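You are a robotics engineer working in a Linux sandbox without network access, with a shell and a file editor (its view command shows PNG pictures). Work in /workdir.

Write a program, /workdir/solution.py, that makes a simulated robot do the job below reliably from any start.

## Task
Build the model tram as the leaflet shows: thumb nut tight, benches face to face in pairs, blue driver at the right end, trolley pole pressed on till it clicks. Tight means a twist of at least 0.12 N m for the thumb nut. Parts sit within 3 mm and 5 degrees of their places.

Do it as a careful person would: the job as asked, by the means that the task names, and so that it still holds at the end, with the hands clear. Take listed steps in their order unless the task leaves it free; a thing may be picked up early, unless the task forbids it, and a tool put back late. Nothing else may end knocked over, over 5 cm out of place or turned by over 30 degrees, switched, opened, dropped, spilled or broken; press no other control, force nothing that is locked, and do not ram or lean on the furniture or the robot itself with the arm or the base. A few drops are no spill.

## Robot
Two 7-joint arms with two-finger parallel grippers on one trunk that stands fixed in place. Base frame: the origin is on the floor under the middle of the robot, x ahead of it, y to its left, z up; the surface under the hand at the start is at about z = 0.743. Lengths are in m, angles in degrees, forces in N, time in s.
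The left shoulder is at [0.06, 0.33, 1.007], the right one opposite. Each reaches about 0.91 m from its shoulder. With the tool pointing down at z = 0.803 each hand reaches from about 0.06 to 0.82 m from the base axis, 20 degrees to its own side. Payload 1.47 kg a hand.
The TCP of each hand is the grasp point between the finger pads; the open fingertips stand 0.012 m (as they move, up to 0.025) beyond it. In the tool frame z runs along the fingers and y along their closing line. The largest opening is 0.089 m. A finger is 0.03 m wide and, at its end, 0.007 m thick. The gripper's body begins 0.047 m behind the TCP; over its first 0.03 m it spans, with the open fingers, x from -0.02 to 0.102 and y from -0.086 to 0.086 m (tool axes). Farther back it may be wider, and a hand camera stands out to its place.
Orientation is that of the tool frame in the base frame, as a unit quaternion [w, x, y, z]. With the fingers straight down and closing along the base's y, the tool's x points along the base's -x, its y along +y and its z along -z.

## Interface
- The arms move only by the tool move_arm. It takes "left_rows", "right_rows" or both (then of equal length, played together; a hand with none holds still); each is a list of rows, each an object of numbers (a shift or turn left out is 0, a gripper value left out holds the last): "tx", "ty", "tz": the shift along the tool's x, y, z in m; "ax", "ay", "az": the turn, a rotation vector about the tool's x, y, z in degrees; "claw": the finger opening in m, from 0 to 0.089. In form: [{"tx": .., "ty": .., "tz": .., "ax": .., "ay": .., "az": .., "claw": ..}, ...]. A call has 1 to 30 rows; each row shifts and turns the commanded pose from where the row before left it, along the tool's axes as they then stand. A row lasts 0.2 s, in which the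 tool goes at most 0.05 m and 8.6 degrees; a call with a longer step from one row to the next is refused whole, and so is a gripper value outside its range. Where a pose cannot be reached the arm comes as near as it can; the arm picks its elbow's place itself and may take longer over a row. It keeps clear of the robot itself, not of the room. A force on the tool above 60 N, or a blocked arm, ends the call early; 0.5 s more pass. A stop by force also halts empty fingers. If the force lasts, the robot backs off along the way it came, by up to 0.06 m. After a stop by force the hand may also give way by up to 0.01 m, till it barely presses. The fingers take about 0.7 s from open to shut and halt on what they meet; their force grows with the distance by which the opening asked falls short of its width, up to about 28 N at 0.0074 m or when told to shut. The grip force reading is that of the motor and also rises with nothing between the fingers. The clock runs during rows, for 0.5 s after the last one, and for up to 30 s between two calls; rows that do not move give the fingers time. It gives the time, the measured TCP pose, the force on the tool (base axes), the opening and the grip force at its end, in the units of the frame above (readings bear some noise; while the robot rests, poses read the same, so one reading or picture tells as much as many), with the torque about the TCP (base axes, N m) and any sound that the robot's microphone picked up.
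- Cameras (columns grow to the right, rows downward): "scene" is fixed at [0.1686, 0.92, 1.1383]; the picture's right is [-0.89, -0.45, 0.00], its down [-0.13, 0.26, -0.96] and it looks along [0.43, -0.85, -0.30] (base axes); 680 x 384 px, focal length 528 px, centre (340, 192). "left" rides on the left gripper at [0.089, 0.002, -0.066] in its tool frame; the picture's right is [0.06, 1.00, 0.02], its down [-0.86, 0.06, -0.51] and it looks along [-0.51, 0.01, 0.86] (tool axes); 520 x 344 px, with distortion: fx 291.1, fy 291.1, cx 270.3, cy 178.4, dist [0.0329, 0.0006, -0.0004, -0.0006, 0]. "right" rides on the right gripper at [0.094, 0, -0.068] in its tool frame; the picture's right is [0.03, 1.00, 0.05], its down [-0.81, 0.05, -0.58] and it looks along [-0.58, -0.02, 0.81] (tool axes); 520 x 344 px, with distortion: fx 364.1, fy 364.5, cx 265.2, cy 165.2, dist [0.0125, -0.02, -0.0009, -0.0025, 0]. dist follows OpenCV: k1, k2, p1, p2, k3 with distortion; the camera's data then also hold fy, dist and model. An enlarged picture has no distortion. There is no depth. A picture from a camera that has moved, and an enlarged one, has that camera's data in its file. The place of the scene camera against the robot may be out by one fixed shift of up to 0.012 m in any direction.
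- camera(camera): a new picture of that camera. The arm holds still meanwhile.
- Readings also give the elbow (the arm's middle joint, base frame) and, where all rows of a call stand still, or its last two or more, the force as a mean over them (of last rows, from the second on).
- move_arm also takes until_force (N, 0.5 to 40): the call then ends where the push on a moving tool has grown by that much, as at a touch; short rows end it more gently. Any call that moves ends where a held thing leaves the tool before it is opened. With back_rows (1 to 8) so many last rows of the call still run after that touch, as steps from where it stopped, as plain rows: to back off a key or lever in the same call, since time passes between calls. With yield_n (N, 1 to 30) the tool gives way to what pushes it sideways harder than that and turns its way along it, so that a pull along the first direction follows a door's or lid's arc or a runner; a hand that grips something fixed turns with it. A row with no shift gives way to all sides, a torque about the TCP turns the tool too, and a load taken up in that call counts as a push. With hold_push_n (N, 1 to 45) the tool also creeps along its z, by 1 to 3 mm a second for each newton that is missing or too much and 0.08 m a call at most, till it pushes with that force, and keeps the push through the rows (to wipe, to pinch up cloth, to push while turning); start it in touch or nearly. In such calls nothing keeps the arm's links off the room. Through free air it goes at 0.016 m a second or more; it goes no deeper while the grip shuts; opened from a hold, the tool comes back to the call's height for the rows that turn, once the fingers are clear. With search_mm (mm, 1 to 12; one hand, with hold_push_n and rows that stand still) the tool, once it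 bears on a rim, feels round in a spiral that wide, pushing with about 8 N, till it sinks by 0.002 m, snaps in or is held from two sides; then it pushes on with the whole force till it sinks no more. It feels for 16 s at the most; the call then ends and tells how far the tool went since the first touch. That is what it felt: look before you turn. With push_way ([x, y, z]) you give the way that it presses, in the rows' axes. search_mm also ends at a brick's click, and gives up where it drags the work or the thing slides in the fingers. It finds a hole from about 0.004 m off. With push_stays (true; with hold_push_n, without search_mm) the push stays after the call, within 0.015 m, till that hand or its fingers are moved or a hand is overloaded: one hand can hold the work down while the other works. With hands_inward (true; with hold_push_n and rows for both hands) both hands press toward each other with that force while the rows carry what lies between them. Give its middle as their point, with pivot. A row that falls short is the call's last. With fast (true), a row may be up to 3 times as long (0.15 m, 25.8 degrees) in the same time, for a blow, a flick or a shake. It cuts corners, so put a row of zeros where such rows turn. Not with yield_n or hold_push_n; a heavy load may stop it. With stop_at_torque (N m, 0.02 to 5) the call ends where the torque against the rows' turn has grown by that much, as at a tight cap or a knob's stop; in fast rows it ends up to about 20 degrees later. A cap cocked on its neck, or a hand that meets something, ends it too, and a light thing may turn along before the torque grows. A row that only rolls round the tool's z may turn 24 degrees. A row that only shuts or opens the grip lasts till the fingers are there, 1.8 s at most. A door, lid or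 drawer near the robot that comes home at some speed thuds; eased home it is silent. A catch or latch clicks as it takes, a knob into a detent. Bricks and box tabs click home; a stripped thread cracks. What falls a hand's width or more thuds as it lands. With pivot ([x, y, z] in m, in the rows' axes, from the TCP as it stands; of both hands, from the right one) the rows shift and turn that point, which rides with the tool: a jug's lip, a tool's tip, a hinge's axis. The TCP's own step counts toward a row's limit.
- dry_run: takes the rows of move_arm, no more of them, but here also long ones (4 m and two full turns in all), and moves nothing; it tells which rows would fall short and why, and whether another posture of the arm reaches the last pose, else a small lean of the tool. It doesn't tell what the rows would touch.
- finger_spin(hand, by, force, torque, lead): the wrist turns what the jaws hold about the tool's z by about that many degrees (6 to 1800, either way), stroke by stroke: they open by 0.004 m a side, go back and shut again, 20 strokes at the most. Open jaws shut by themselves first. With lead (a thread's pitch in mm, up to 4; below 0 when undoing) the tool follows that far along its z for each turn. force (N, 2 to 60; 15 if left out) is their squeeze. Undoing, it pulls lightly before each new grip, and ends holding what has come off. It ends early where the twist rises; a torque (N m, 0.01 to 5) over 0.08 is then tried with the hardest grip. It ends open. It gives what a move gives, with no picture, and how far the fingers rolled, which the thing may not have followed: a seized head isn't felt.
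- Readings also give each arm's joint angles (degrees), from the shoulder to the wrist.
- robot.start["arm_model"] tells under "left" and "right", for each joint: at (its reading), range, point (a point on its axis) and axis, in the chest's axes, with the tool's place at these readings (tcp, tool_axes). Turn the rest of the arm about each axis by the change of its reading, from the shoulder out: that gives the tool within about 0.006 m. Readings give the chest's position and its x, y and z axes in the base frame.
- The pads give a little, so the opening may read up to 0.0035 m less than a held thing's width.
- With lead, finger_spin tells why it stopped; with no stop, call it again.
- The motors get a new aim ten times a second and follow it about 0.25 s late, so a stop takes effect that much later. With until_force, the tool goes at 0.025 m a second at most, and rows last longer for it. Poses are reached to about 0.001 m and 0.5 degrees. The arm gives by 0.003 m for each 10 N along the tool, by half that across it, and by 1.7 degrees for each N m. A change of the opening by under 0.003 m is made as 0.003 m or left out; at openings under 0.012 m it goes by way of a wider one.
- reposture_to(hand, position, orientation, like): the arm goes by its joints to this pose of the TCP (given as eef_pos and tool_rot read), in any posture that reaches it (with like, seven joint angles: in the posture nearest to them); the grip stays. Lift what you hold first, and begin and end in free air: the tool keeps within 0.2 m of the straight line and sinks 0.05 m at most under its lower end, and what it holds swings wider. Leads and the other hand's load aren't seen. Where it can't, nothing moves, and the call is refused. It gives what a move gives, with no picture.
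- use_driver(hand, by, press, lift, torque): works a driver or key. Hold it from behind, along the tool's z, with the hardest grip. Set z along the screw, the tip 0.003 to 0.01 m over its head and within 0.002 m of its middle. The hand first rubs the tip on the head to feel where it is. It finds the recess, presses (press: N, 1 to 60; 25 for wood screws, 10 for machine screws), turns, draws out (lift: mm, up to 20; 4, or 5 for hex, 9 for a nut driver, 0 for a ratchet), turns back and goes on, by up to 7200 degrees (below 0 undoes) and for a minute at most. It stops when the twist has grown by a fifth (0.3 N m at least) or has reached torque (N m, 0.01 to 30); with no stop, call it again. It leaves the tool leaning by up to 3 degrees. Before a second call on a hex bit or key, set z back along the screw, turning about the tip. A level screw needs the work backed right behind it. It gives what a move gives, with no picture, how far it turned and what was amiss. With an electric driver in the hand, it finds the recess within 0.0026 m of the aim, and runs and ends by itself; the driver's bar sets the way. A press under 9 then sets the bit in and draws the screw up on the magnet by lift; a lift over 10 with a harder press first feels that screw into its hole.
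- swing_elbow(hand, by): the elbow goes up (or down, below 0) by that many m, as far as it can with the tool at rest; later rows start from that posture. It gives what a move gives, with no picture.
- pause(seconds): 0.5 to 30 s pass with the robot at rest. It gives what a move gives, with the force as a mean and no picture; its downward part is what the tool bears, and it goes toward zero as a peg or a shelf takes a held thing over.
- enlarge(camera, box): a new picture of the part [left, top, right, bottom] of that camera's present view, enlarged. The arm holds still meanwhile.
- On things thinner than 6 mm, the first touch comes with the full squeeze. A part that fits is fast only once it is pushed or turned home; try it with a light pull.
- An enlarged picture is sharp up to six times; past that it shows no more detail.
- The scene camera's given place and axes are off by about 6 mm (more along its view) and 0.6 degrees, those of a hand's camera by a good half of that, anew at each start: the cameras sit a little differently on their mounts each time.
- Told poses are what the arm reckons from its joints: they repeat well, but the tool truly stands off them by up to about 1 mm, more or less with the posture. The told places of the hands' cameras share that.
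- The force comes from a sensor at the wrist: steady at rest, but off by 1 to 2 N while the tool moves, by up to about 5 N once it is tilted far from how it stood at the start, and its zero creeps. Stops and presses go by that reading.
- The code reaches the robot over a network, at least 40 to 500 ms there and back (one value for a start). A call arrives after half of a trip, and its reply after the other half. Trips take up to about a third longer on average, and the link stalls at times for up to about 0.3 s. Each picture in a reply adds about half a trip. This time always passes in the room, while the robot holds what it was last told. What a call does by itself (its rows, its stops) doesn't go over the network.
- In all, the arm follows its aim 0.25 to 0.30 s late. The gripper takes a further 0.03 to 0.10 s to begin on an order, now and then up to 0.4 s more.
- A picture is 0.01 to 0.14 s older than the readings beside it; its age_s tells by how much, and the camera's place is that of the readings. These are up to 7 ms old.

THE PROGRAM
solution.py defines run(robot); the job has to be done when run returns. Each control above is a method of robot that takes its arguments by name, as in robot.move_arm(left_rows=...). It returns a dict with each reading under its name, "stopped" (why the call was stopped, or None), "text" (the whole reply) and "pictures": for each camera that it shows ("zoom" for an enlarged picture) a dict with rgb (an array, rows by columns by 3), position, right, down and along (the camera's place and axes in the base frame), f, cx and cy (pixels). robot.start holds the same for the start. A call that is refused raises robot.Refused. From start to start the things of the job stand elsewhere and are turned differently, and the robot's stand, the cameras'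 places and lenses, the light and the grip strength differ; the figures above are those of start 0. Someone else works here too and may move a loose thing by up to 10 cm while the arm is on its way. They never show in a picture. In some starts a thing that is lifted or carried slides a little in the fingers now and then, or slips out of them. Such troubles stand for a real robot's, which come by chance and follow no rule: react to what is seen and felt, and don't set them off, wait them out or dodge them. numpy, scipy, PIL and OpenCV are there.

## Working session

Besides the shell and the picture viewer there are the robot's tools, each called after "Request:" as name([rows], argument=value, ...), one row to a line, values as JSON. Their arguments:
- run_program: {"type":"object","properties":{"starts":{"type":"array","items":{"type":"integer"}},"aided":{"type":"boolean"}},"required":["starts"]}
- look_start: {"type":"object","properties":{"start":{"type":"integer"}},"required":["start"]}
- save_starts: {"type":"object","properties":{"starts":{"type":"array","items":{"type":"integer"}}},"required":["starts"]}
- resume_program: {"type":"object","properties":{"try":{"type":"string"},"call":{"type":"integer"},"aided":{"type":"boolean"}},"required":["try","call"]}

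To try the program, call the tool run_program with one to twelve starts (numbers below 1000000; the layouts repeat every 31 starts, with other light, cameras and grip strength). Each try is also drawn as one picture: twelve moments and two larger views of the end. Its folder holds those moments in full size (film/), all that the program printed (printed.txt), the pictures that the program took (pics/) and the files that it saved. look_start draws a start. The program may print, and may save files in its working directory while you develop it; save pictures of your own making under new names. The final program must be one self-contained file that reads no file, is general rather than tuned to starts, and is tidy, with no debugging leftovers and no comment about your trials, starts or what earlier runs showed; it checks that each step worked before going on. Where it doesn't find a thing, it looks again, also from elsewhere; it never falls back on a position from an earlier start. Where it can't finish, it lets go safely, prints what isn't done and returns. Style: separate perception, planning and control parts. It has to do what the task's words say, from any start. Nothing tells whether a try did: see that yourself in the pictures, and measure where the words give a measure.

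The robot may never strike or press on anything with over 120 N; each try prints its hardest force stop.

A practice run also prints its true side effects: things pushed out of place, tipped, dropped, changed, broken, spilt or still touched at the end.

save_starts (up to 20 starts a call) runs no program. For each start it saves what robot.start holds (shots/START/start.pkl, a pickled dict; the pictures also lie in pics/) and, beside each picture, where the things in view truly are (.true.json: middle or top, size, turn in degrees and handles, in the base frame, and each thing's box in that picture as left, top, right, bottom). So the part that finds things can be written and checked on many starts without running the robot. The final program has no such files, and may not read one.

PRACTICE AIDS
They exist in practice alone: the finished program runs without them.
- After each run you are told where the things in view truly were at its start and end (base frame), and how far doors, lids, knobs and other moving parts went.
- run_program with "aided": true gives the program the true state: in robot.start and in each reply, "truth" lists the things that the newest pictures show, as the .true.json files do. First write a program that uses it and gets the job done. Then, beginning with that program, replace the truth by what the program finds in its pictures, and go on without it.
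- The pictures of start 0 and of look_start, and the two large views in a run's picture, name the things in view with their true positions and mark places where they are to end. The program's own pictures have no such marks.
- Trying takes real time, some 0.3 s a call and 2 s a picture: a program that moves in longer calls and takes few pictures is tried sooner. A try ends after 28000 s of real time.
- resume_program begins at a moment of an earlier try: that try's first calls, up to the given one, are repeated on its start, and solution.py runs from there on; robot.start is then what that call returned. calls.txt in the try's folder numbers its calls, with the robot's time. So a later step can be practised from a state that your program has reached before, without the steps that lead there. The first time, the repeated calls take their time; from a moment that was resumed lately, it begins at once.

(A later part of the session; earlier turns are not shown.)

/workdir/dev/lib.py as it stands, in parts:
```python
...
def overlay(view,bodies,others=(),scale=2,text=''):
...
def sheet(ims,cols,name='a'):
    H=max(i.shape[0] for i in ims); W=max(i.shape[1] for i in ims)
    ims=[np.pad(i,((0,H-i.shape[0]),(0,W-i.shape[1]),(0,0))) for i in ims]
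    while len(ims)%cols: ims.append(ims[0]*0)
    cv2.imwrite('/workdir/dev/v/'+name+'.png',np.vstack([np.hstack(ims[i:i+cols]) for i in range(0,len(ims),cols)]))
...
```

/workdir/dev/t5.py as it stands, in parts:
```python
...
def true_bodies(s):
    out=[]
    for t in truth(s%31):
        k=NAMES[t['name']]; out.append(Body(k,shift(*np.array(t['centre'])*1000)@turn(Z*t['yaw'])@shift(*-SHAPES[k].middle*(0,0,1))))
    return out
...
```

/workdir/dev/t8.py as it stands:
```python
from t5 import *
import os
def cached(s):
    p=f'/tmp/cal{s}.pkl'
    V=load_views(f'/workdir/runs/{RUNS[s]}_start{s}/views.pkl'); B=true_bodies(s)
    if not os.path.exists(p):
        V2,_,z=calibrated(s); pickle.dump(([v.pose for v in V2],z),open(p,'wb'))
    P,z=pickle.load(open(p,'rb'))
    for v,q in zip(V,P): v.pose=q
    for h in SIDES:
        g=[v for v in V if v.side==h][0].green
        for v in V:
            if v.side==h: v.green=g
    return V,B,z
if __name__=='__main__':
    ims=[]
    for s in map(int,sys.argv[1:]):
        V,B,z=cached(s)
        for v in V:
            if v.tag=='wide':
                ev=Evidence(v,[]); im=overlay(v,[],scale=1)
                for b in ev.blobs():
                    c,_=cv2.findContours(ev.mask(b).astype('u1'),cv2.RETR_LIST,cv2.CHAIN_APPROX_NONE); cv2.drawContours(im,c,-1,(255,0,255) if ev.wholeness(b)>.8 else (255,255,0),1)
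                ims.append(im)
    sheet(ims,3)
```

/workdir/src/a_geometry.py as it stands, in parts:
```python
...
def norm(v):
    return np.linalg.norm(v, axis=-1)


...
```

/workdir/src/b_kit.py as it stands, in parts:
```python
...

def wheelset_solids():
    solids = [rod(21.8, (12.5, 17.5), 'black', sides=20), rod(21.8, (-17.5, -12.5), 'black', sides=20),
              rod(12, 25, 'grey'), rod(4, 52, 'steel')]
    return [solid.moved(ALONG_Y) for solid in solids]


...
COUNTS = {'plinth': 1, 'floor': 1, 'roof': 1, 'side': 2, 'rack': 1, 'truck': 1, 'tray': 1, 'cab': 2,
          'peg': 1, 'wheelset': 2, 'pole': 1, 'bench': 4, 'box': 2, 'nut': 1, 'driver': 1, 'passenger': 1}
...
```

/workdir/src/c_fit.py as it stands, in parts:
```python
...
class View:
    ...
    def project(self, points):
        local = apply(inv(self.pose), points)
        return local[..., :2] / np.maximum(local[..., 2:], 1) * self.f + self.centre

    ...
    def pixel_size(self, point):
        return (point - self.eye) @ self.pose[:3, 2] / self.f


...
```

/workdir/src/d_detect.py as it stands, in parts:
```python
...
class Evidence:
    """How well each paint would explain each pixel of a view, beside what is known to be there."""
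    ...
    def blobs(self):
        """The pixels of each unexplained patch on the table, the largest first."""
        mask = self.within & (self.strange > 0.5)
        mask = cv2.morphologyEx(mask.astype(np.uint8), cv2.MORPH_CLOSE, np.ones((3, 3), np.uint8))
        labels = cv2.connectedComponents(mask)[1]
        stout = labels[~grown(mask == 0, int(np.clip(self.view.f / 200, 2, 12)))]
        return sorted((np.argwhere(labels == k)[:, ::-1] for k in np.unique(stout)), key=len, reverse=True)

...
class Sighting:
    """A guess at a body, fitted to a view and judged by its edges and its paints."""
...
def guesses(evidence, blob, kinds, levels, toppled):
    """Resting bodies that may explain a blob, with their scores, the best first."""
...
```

View /workdir/dev/v/a.png

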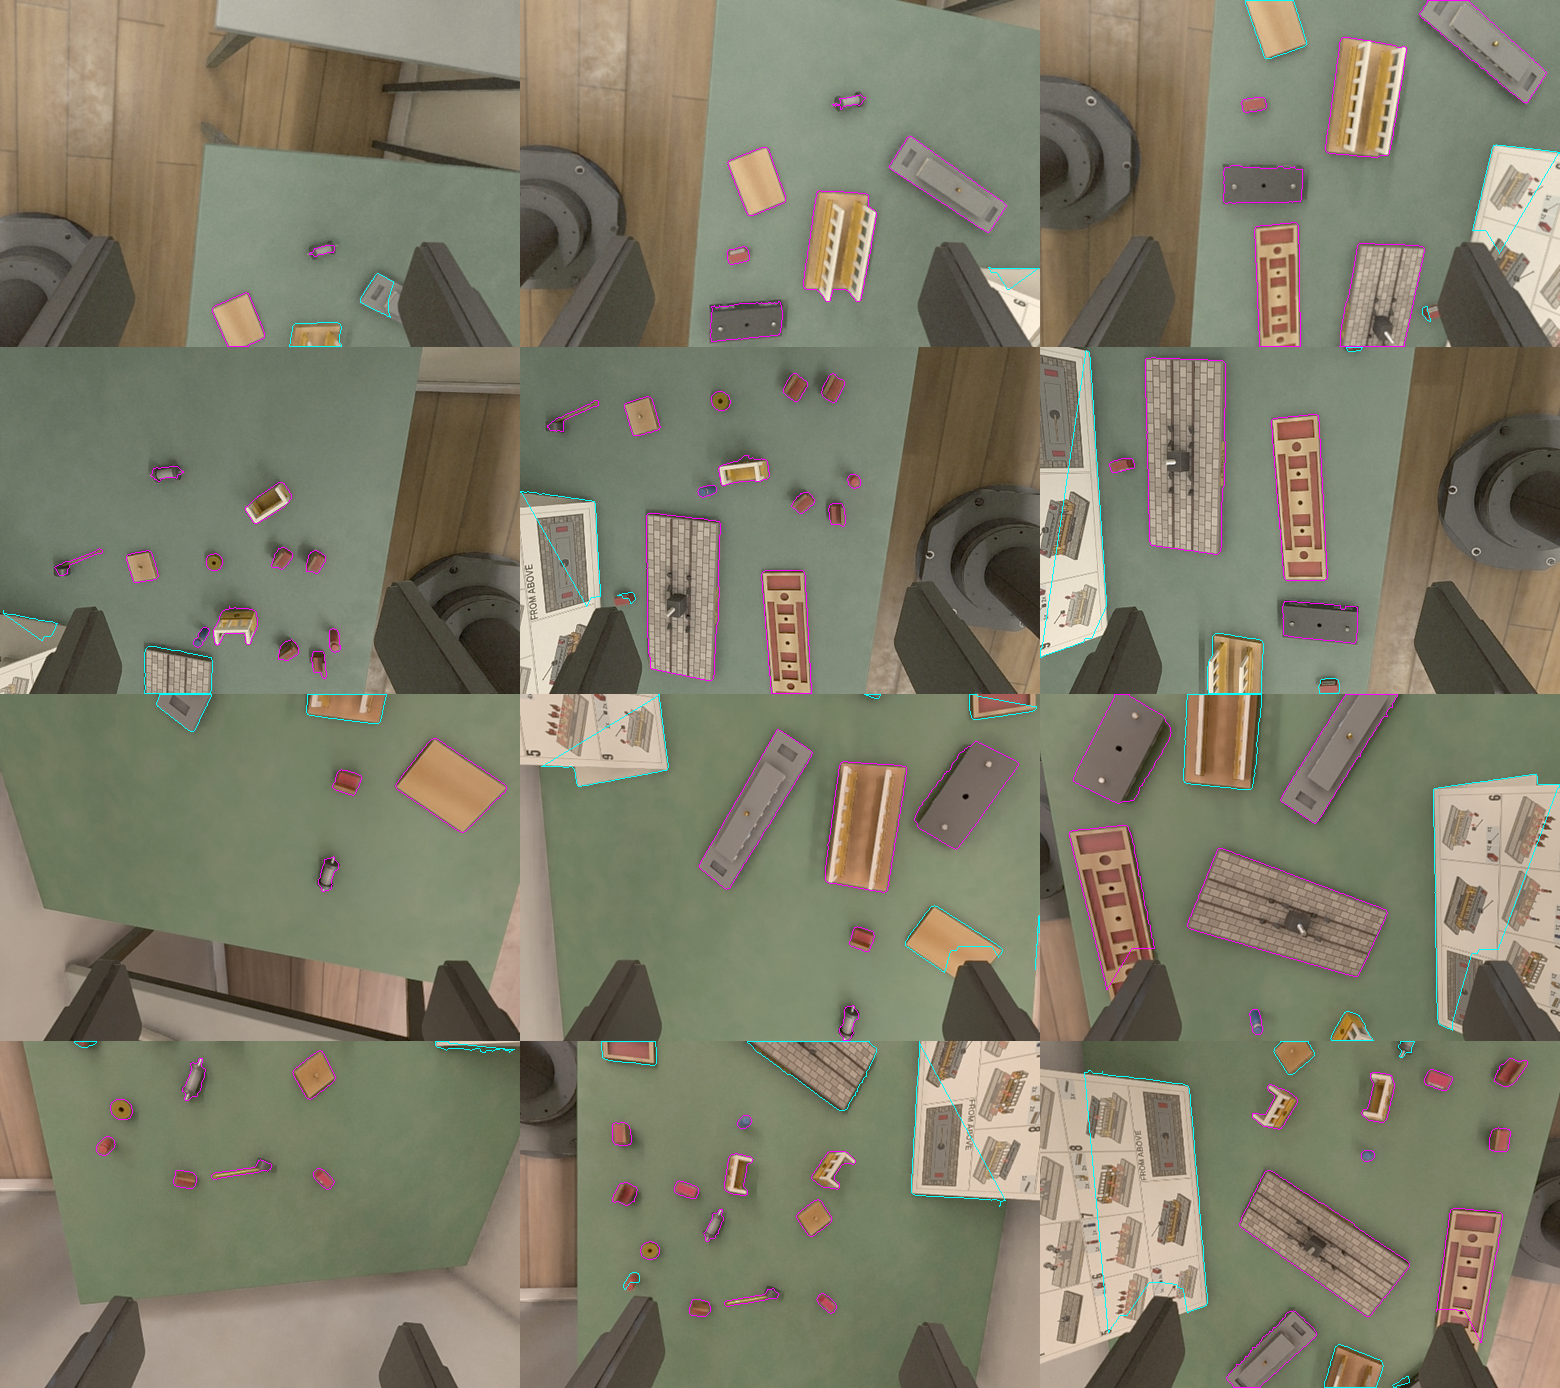

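```bash
cd /workdir/dev && cat > t9.py <<'EOF'
from t8 import *
ims=[]
for s,kinds in ((1,('truck','wheelset','side')),(0,('side',)),(13,('side',)),(3,('side',)),(9,('side',))):
    V,B,z=cached(s); done=set()
    print(s,[norm(a.middle-b.middle) for a in B for b in B if a.kind==b.kind=='side' and a is not b][:1])
    for b in B:
        if b.kind not in kinds: continue
        v=min((v for v in V if v.tag=='zoom'),key=lambda v:norm(v.project(b.middle)-v.size/2)*v.pixel_size(b.middle))
        if id(v) in done: continue
        done.add(id(v))
        ev=Evidence(v,[]); bl=ev.blobs()
        G=guesses(ev,bl[0],COUNTS,lambda k:[z+4] if k=='side' else [z],False)[:6] if bl else []
        S=[Sighting(ev,g[1]) for g in G]
        print(s,b.kind,len(bl),[(x.body.kind,round(float(g[0]),2),round(float(x.paints),2),round(x.fit.quality,2)) for g,x in zip(G,S)])
        im=overlay(v,[max(S,key=lambda x:x.score).body] if S else [],scale=1)
        ims+=[im,cv2.cvtColor((ev.strange*255).astype('u1'),cv2.COLOR_GRAY2BGR)]
sheet([cv2.resize(i,None,fx=.75,fy=.75,interpolation=cv2.INTER_AREA) for i in ims],4)
print([round(norm(np.subtract(*[b.middle for b in true_bodies(s) if b.kind=='side'])),0) for s in range(31)])
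EOF
python3 t9.py
```

```text
1 [np.float64(44.28317965096906)]
1 wheelset 1 [('wheelset', 0.1, 0.31, np.float64(0.72)), ('passenger', 0.09, 0.15, np.float64(0.39)), ('driver', 0.07, 0.13, np.float64(0.41)), ('box', 0.06, 0.07, np.float64(0.63)), ('pole', 0.0, -0.04, np.float64(0.17)), ('bench', -0.02, -0.08, np.float64(0.44))]
1 wheelset 1 [('wheelset', 0.15, 0.28, np.float64(0.73)), ('box', -0.13, -0.16, np.float64(0.26)), ('pole', -0.13, -0.51, np.float64(0.12)), ('bench', -0.19, -0.16, np.float64(0.28)), ('pole', -0.21, -0.21, np.float64(0.16)), ('nut', -0.22, -0.21, np.float64(0.21))]
1 truck 1 [('pole', 0.48, 0.44, np.float64(0.17)), ('pole', 0.42, 0.43, np.float64(0.14)), ('wheelset', 0.42, 0.47, np.float64(0.17)), ('pole', 0.4, 0.44, np.float64(0.22)), ('pole', 0.4, 0.4, np.float64(0.11)), ('peg', 0.4, 0.4, np.float64(0.39))]
1 side 5 [('side', 0.75, 0.8, np.float64(0.69)), ('peg', 0.71, 0.7, np.float64(0.54)), ('peg', 0.7, 0.68, np.float64(0.52)), ('rack', 0.7, 0.73, np.float64(0.68)), ('tray', 0.7, 0.7, np.float64(0.55)), ('tray', 0.69, 0.68, np.float64(0.54))]
0 [np.float64(44.181444068749045)]
0 side 5 [('side', 0.73, 0.81, np.float64(0.78)), ('cab', 0.65, 0.58, np.float64(0.47)), ('side', 0.64, 0.62, np.float64(0.79)), ('cab', 0.64, 0.54, np.float64(0.45)), ('nut', 0.63, 0.59, np.float64(0.28)), ('peg', 0.62, 0.61, np.float64(0.66))]
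13 [np.float64(43.289721643826724)]
13 side 3 [('rack', 0.91, 0.91, np.float64(0.77)), ('tray', 0.8, 0.78, np.float64(0.57)), ('peg', 0.78, 0.77, np.float64(0.59)), ('peg', 0.78, 0.76, np.float64(0.57)), ('tray', 0.77, 0.77, np.float64(0.56)), ('side', 0.73, 0.68, np.float64(0.8))]
3 [np.float64(44.01136216933077)]
3 side 3 [('rack', 0.83, 0.73, np.float64(0.53)), ('side', 0.74, 0.78, np.float64(0.77)), ('peg', 0.72, 0.71, np.float64(0.46)), ('tray', 0.72, 0.72, np.float64(0.43)), ('tray', 0.72, 0.68, np.float64(0.56)), ('peg', 0.71, 0.7, np.float64(0.45))]
9 [np.float64(43.289721643826724)]
9 side 5 [('rack', 0.84, 0.72, np.float64(0.61)), ('side', 0.75, 0.78, np.float64(0.8)), ('side', 0.74, 0.76, np.float64(0.67)), ('tray', 0.74, 0.72, np.float64(0.43)), ('tray', 0.73, 0.74, np.float64(0.4)), ('peg', 0.73, 0.72, np.float64(0.45))]
[np.float64(44.0), np.float64(44.0), np.float64(44.0), np.float64(44.0), np.float64(44.0), np.float64(44.0), np.float64(44.0), np.float64(44.0), np.float64(44.0), np.float64(43.0), np.float64(44.0), np.float64(44.0), np.float64(44.0), np.float64(43.0), np.float64(44.0), np.float64(44.0), np.float64(44.0), np.float64(43.0), np.float64(44.0), np.float64(44.0), np.float64(44.0), np.float64(44.0), np.float64(44.0), np.float64(44.0), np.float64(44.0), np.float64(44.0), np.float64(44.0), np.float64(44.0), np.float64(44.0), np.float64(44.0), np.float64(44.0)]
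```

View /workdir/dev/v/a.png

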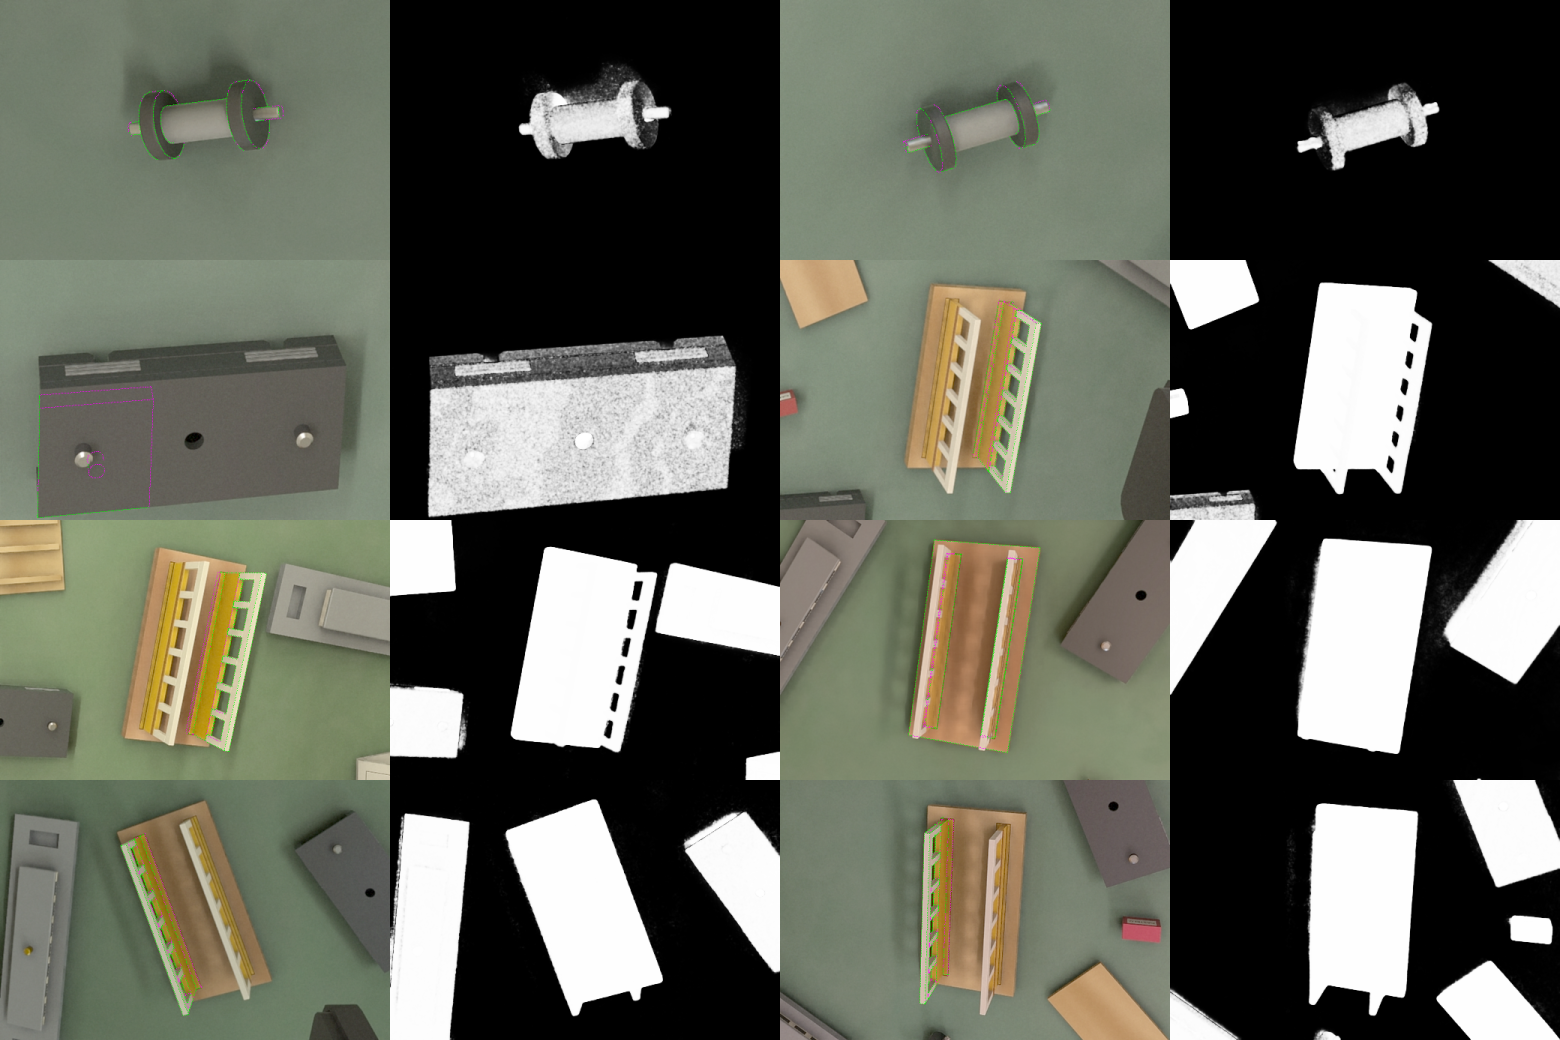

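```bash
cd /workdir && ls runs runs/*/ | head -100; ls dev/v; cat dev/x2.py
```

```text
runs:
003_start0
004_start0
006_start0
007_start4
008_start4
009_start4
010_start0
010_start1
011_start1
012_start12
012_start13
012_start2
012_start3
012_start5
012_start7
012_start8
012_start9
013_start2

runs/003_start0/:
calls.txt
film
film.png
pics
printed.txt
solution.py

runs/004_start0/:
calls.txt
film
film.png
pics
printed.txt
solution.py

runs/006_start0/:
calls.txt
film
film.png
pics
printed.txt
solution.py

runs/007_start4/:
bench_0.pkl
bench_0.png
bench_1.pkl
bench_1.png
bench_2.pkl
bench_2.png
bench_3.pkl
bench_3.png
bench_4.pkl
bench_4.png
box_0.pkl
box_0.png
box_1.pkl
box_1.png
box_2.pkl
box_2.png
box_3.pkl
box_3.png
box_4.pkl
box_4.png
cab_0.pkl
cab_0.png
cab_1.pkl
cab_1.png
cab_2.pkl
cab_2.png
cab_3.pkl
cab_3.png
cab_4.pkl
cab_4.png
calls.txt
driver_0.pkl
driver_0.png
driver_1.pkl
driver_1.png
driver_2.pkl
driver_2.png
driver_3.pkl
driver_3.png
driver_4.pkl
driver_4.png
film
film.png
floor_0.pkl
floor_0.png
floor_1.pkl
floor_1.png
floor_2.pkl
floor_2.png
floor_3.pkl
floor_3.png
floor_4.pkl
floor_4.png
nut_0.pkl
nut_0.png
a.png
b.png
c.png
def run(robot):
    A=Arm(robot,'right'); B=Arm(robot,'left'); log=open('log.txt','w')
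    def go(a,T,tag='',**k):
        path=sweep(a.aim,T,a.side,a.roll)[1:]
        try: a.follow(path,**k)
        except Setback as e: pass
        print(tag,gap(a.pose,T).round(1),a.force,[l for l in a.text.splitlines() if 'reach' in l or 'stop' in l or 'lean' in l],file=log,flush=True)
    for lean,off,s,flipA,flipB in ((0,0,48,0,0),(20,-6,48,0,180),(-20,-6,48,180,180)):
        go(A,shift(450,-300,950)@turn(Z*-90)@DOWN); go(B,shift(450,300,950)@turn(Z*90)@DOWN)
        A.set_opening(0); B.set_opening(36)
        gB=shift(off,0,3+24.8)@turn(Z*flipB)@DOWN
        best=None
        for e in ENDS:
          R=np.eye(4); R[:3,1]=X; R[:3,2]=e*Y; R[:3,0]=np.cross(X,e*Y)
          gA=POLE_ROD@shift(z=s)@turn(X*-e*abs(lean))@R@turn(Z*flipA)@shift(z=3-24.2)
          for az in range(-60,61,15):
            for ln in range(20,75,10):
                for roll in range(0,360,15):
                    TB=shift(480,20,920)@turn(Z*az)@turn(X*-ln)@turn(Z*roll)@DOWN; TA=TB@inv(gB)@gA
                    c=Posture(TB,'left').strain+Posture(TA,'right').strain+norm(TA[:3,2]-(0,.7,-.7))+norm(TB[:3,2]-(0,-.7,-.7))
                    if best is None or c<best[0]: best=c,TA,TB
        c,TA,TB=best; print('case',lean,off,s,flipA,flipB,c,file=log)
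        go(A,TA,'A'); go(B,TB@shift(z=-70),'B70')
        for d in (40,20,10,0):
            r=robot.dry_run(left_rows=rows_through(B.aim,[TB@shift(z=-d)])); print(d,r['text'][-250:],file=log)
        if lean:
            B.play(rows_through(B.aim,[TB],5),until_force=4); B.aim=B.pose; print('end',gap(B.pose,TB).round(1),B.force,B.text[-300:],file=log)
            A.picture(); B.picture(); robot.enlarge(camera='scene',box=[250,0,500,170])
            go(B,TB@shift(z=-70),'B70')
```

```bash
cd /workdir && ls runs/003_start0/pics runs/004_start0/pics runs/006_start0/pics | grep -v json | tr '\n' ' '; cat runs/003_start0/solution.py | head -30; cat runs/004_start0/solution.py | tail -30
```

```text
runs/003_start0/pics: 000_left.png 000_right.png 000_scene.png 002_left.png 003_zoom.png 004_zoom.png  runs/004_start0/pics: 000_left.png 000_right.png 000_scene.png 002_zoom.png 003_zoom.png 004_zoom.png 005_zoom.png 006_zoom.png 008_zoom.png 009_zoom.png 010_zoom.png 011_zoom.png 012_zoom.png 013_zoom.png  runs/006_start0/pics: 000_left.png 000_right.png 000_scene.png import numpy as np, cv2, pickle, json
from scipy.spatial.transform import Rotation as Rot

def qR(q): return Rot.from_quat([q[1],q[2],q[3],q[0]]).as_matrix()
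def Rq(R):
    q=Rot.from_matrix(R).as_quat(); return [float(q[3]),float(q[0]),float(q[1]),float(q[2])]
def Rz(d): return Rot.from_euler('z',d,degrees=True).as_matrix()
def Ry(d): return Rot.from_euler('y',d,degrees=True).as_matrix()
def Rx(d): return Rot.from_euler('x',d,degrees=True).as_matrix()
DOWN=np.diag([-1.,1,-1])
class B:
    def __init__(s,robot):
        s.r=robot; s.last=robot.start; s.n=0
        s.cmd={h:s.pose(h) for h in('left','right')}
    def pose(s,h): return np.array(s.last[h+'_eef_pos']),qR(s.last[h+'_tool_rot'])
    def go(s,h,p,R,claw=None,step=0.045,**kw):
        p0,R0=s.cmd[h]; p=np.array(p,float)
        rv=Rot.from_matrix(R0.T@R).as_rotvec()
        n=int(max(1,np.ceil(np.linalg.norm(p-p0)/step),np.ceil(np.degrees(np.linalg.norm(rv))/8)))
        rows=[]
        for i in range(n):
            Ri=R0@Rot.from_rotvec(rv*i/n).as_matrix()
            t=Ri.T@(p-p0)/n; a=np.degrees(rv)/n
            r=dict(tx=t[0],ty=t[1],tz=t[2],ax=a[0],ay=a[1],az=a[2])
            r={k:float(v) for k,v in r.items()}
            if claw is not None: r['claw']=claw
            rows.append(r)
        for i in range(0,n,30):
            s.last=s.r.move_arm(**{h+'_rows':rows[i:i+30]},**kw)
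            if s.last['stopped']: print('STOP',s.last['stopped']); break
        s.cmd={h:s.pose(h) for h in('left','right')}
    def pose(s,h): return np.array(s.last[h+'_eef_pos']),qR(s.last[h+'_tool_rot'])
    def go(s,h,p,R,claw=None,step=0.045,**kw):
        p0,R0=s.cmd[h]; p=np.array(p,float)
        rv=Rot.from_matrix(R0.T@R).as_rotvec()
        n=int(max(1,np.ceil(np.linalg.norm(p-p0)/step),np.ceil(np.degrees(np.linalg.norm(rv))/8)))
        rows=[]
        for i in range(n):
            Ri=R0@Rot.from_rotvec(rv*i/n).as_matrix()
            t=Ri.T@(p-p0)/n; a=np.degrees(rv)/n
            r=dict(tx=t[0],ty=t[1],tz=t[2],ax=a[0],ay=a[1],az=a[2])
            r={k:float(v) for k,v in r.items()}
            if claw is not None: r['claw']=claw
            rows.append(r)
        for i in range(0,n,30):
            s.last=s.r.move_arm(**{h+'_rows':rows[i:i+30]},**kw)
            if s.last['stopped']: print('STOP',s.last['stopped']); break
        pp,RR=s.pose(h)
        e=np.linalg.norm(pp-p)
        s.cmd[h]=(p,R) if e<0.003 and not s.last['stopped'] else (pp,RR)
        print('go',h,np.round(p,4),'err',np.round((pp-p)*1000,2),np.round(np.degrees(Rot.from_matrix(R.T@RR).as_rotvec()),2))
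        return s.last
    def save(s,name,pic):
        pickle.dump(pic,open(name+'.pkl','wb'))
def run(robot):
    b=B(robot)
    r=b.go('left',[0.68,0.04,1.08],Ry(-25)@DOWN)
    cells=[(364,255),(300,255),(238,255),(178,255),(362,199),(298,199),(238,200),(178,202),(361,144),(283,145),(194,148)]
    for x,y in cells:
        r=robot.enlarge(camera='left',box=[x-45,y-30,x+45,y+30])
```

```bash
cd /workdir && python3 -c "
import cv2,numpy as np,glob
fs=sorted(glob.glob('runs/004_start0/pics/*zoom.png'))
ims=[cv2.rotate(cv2.imread(f),cv2.ROTATE_180) for f in fs]+[cv2.rotate(cv2.imread('runs/003_start0/pics/004_zoom.png'),cv2.ROTATE_180)]
ims=[cv2.resize(i,(480,320)) for i in ims]
cv2.imwrite('dev/v/a.png',np.vstack([np.hstack(ims[i:i+3]) for i in range(0,12,3)]))"
```

```text
(no output)
```

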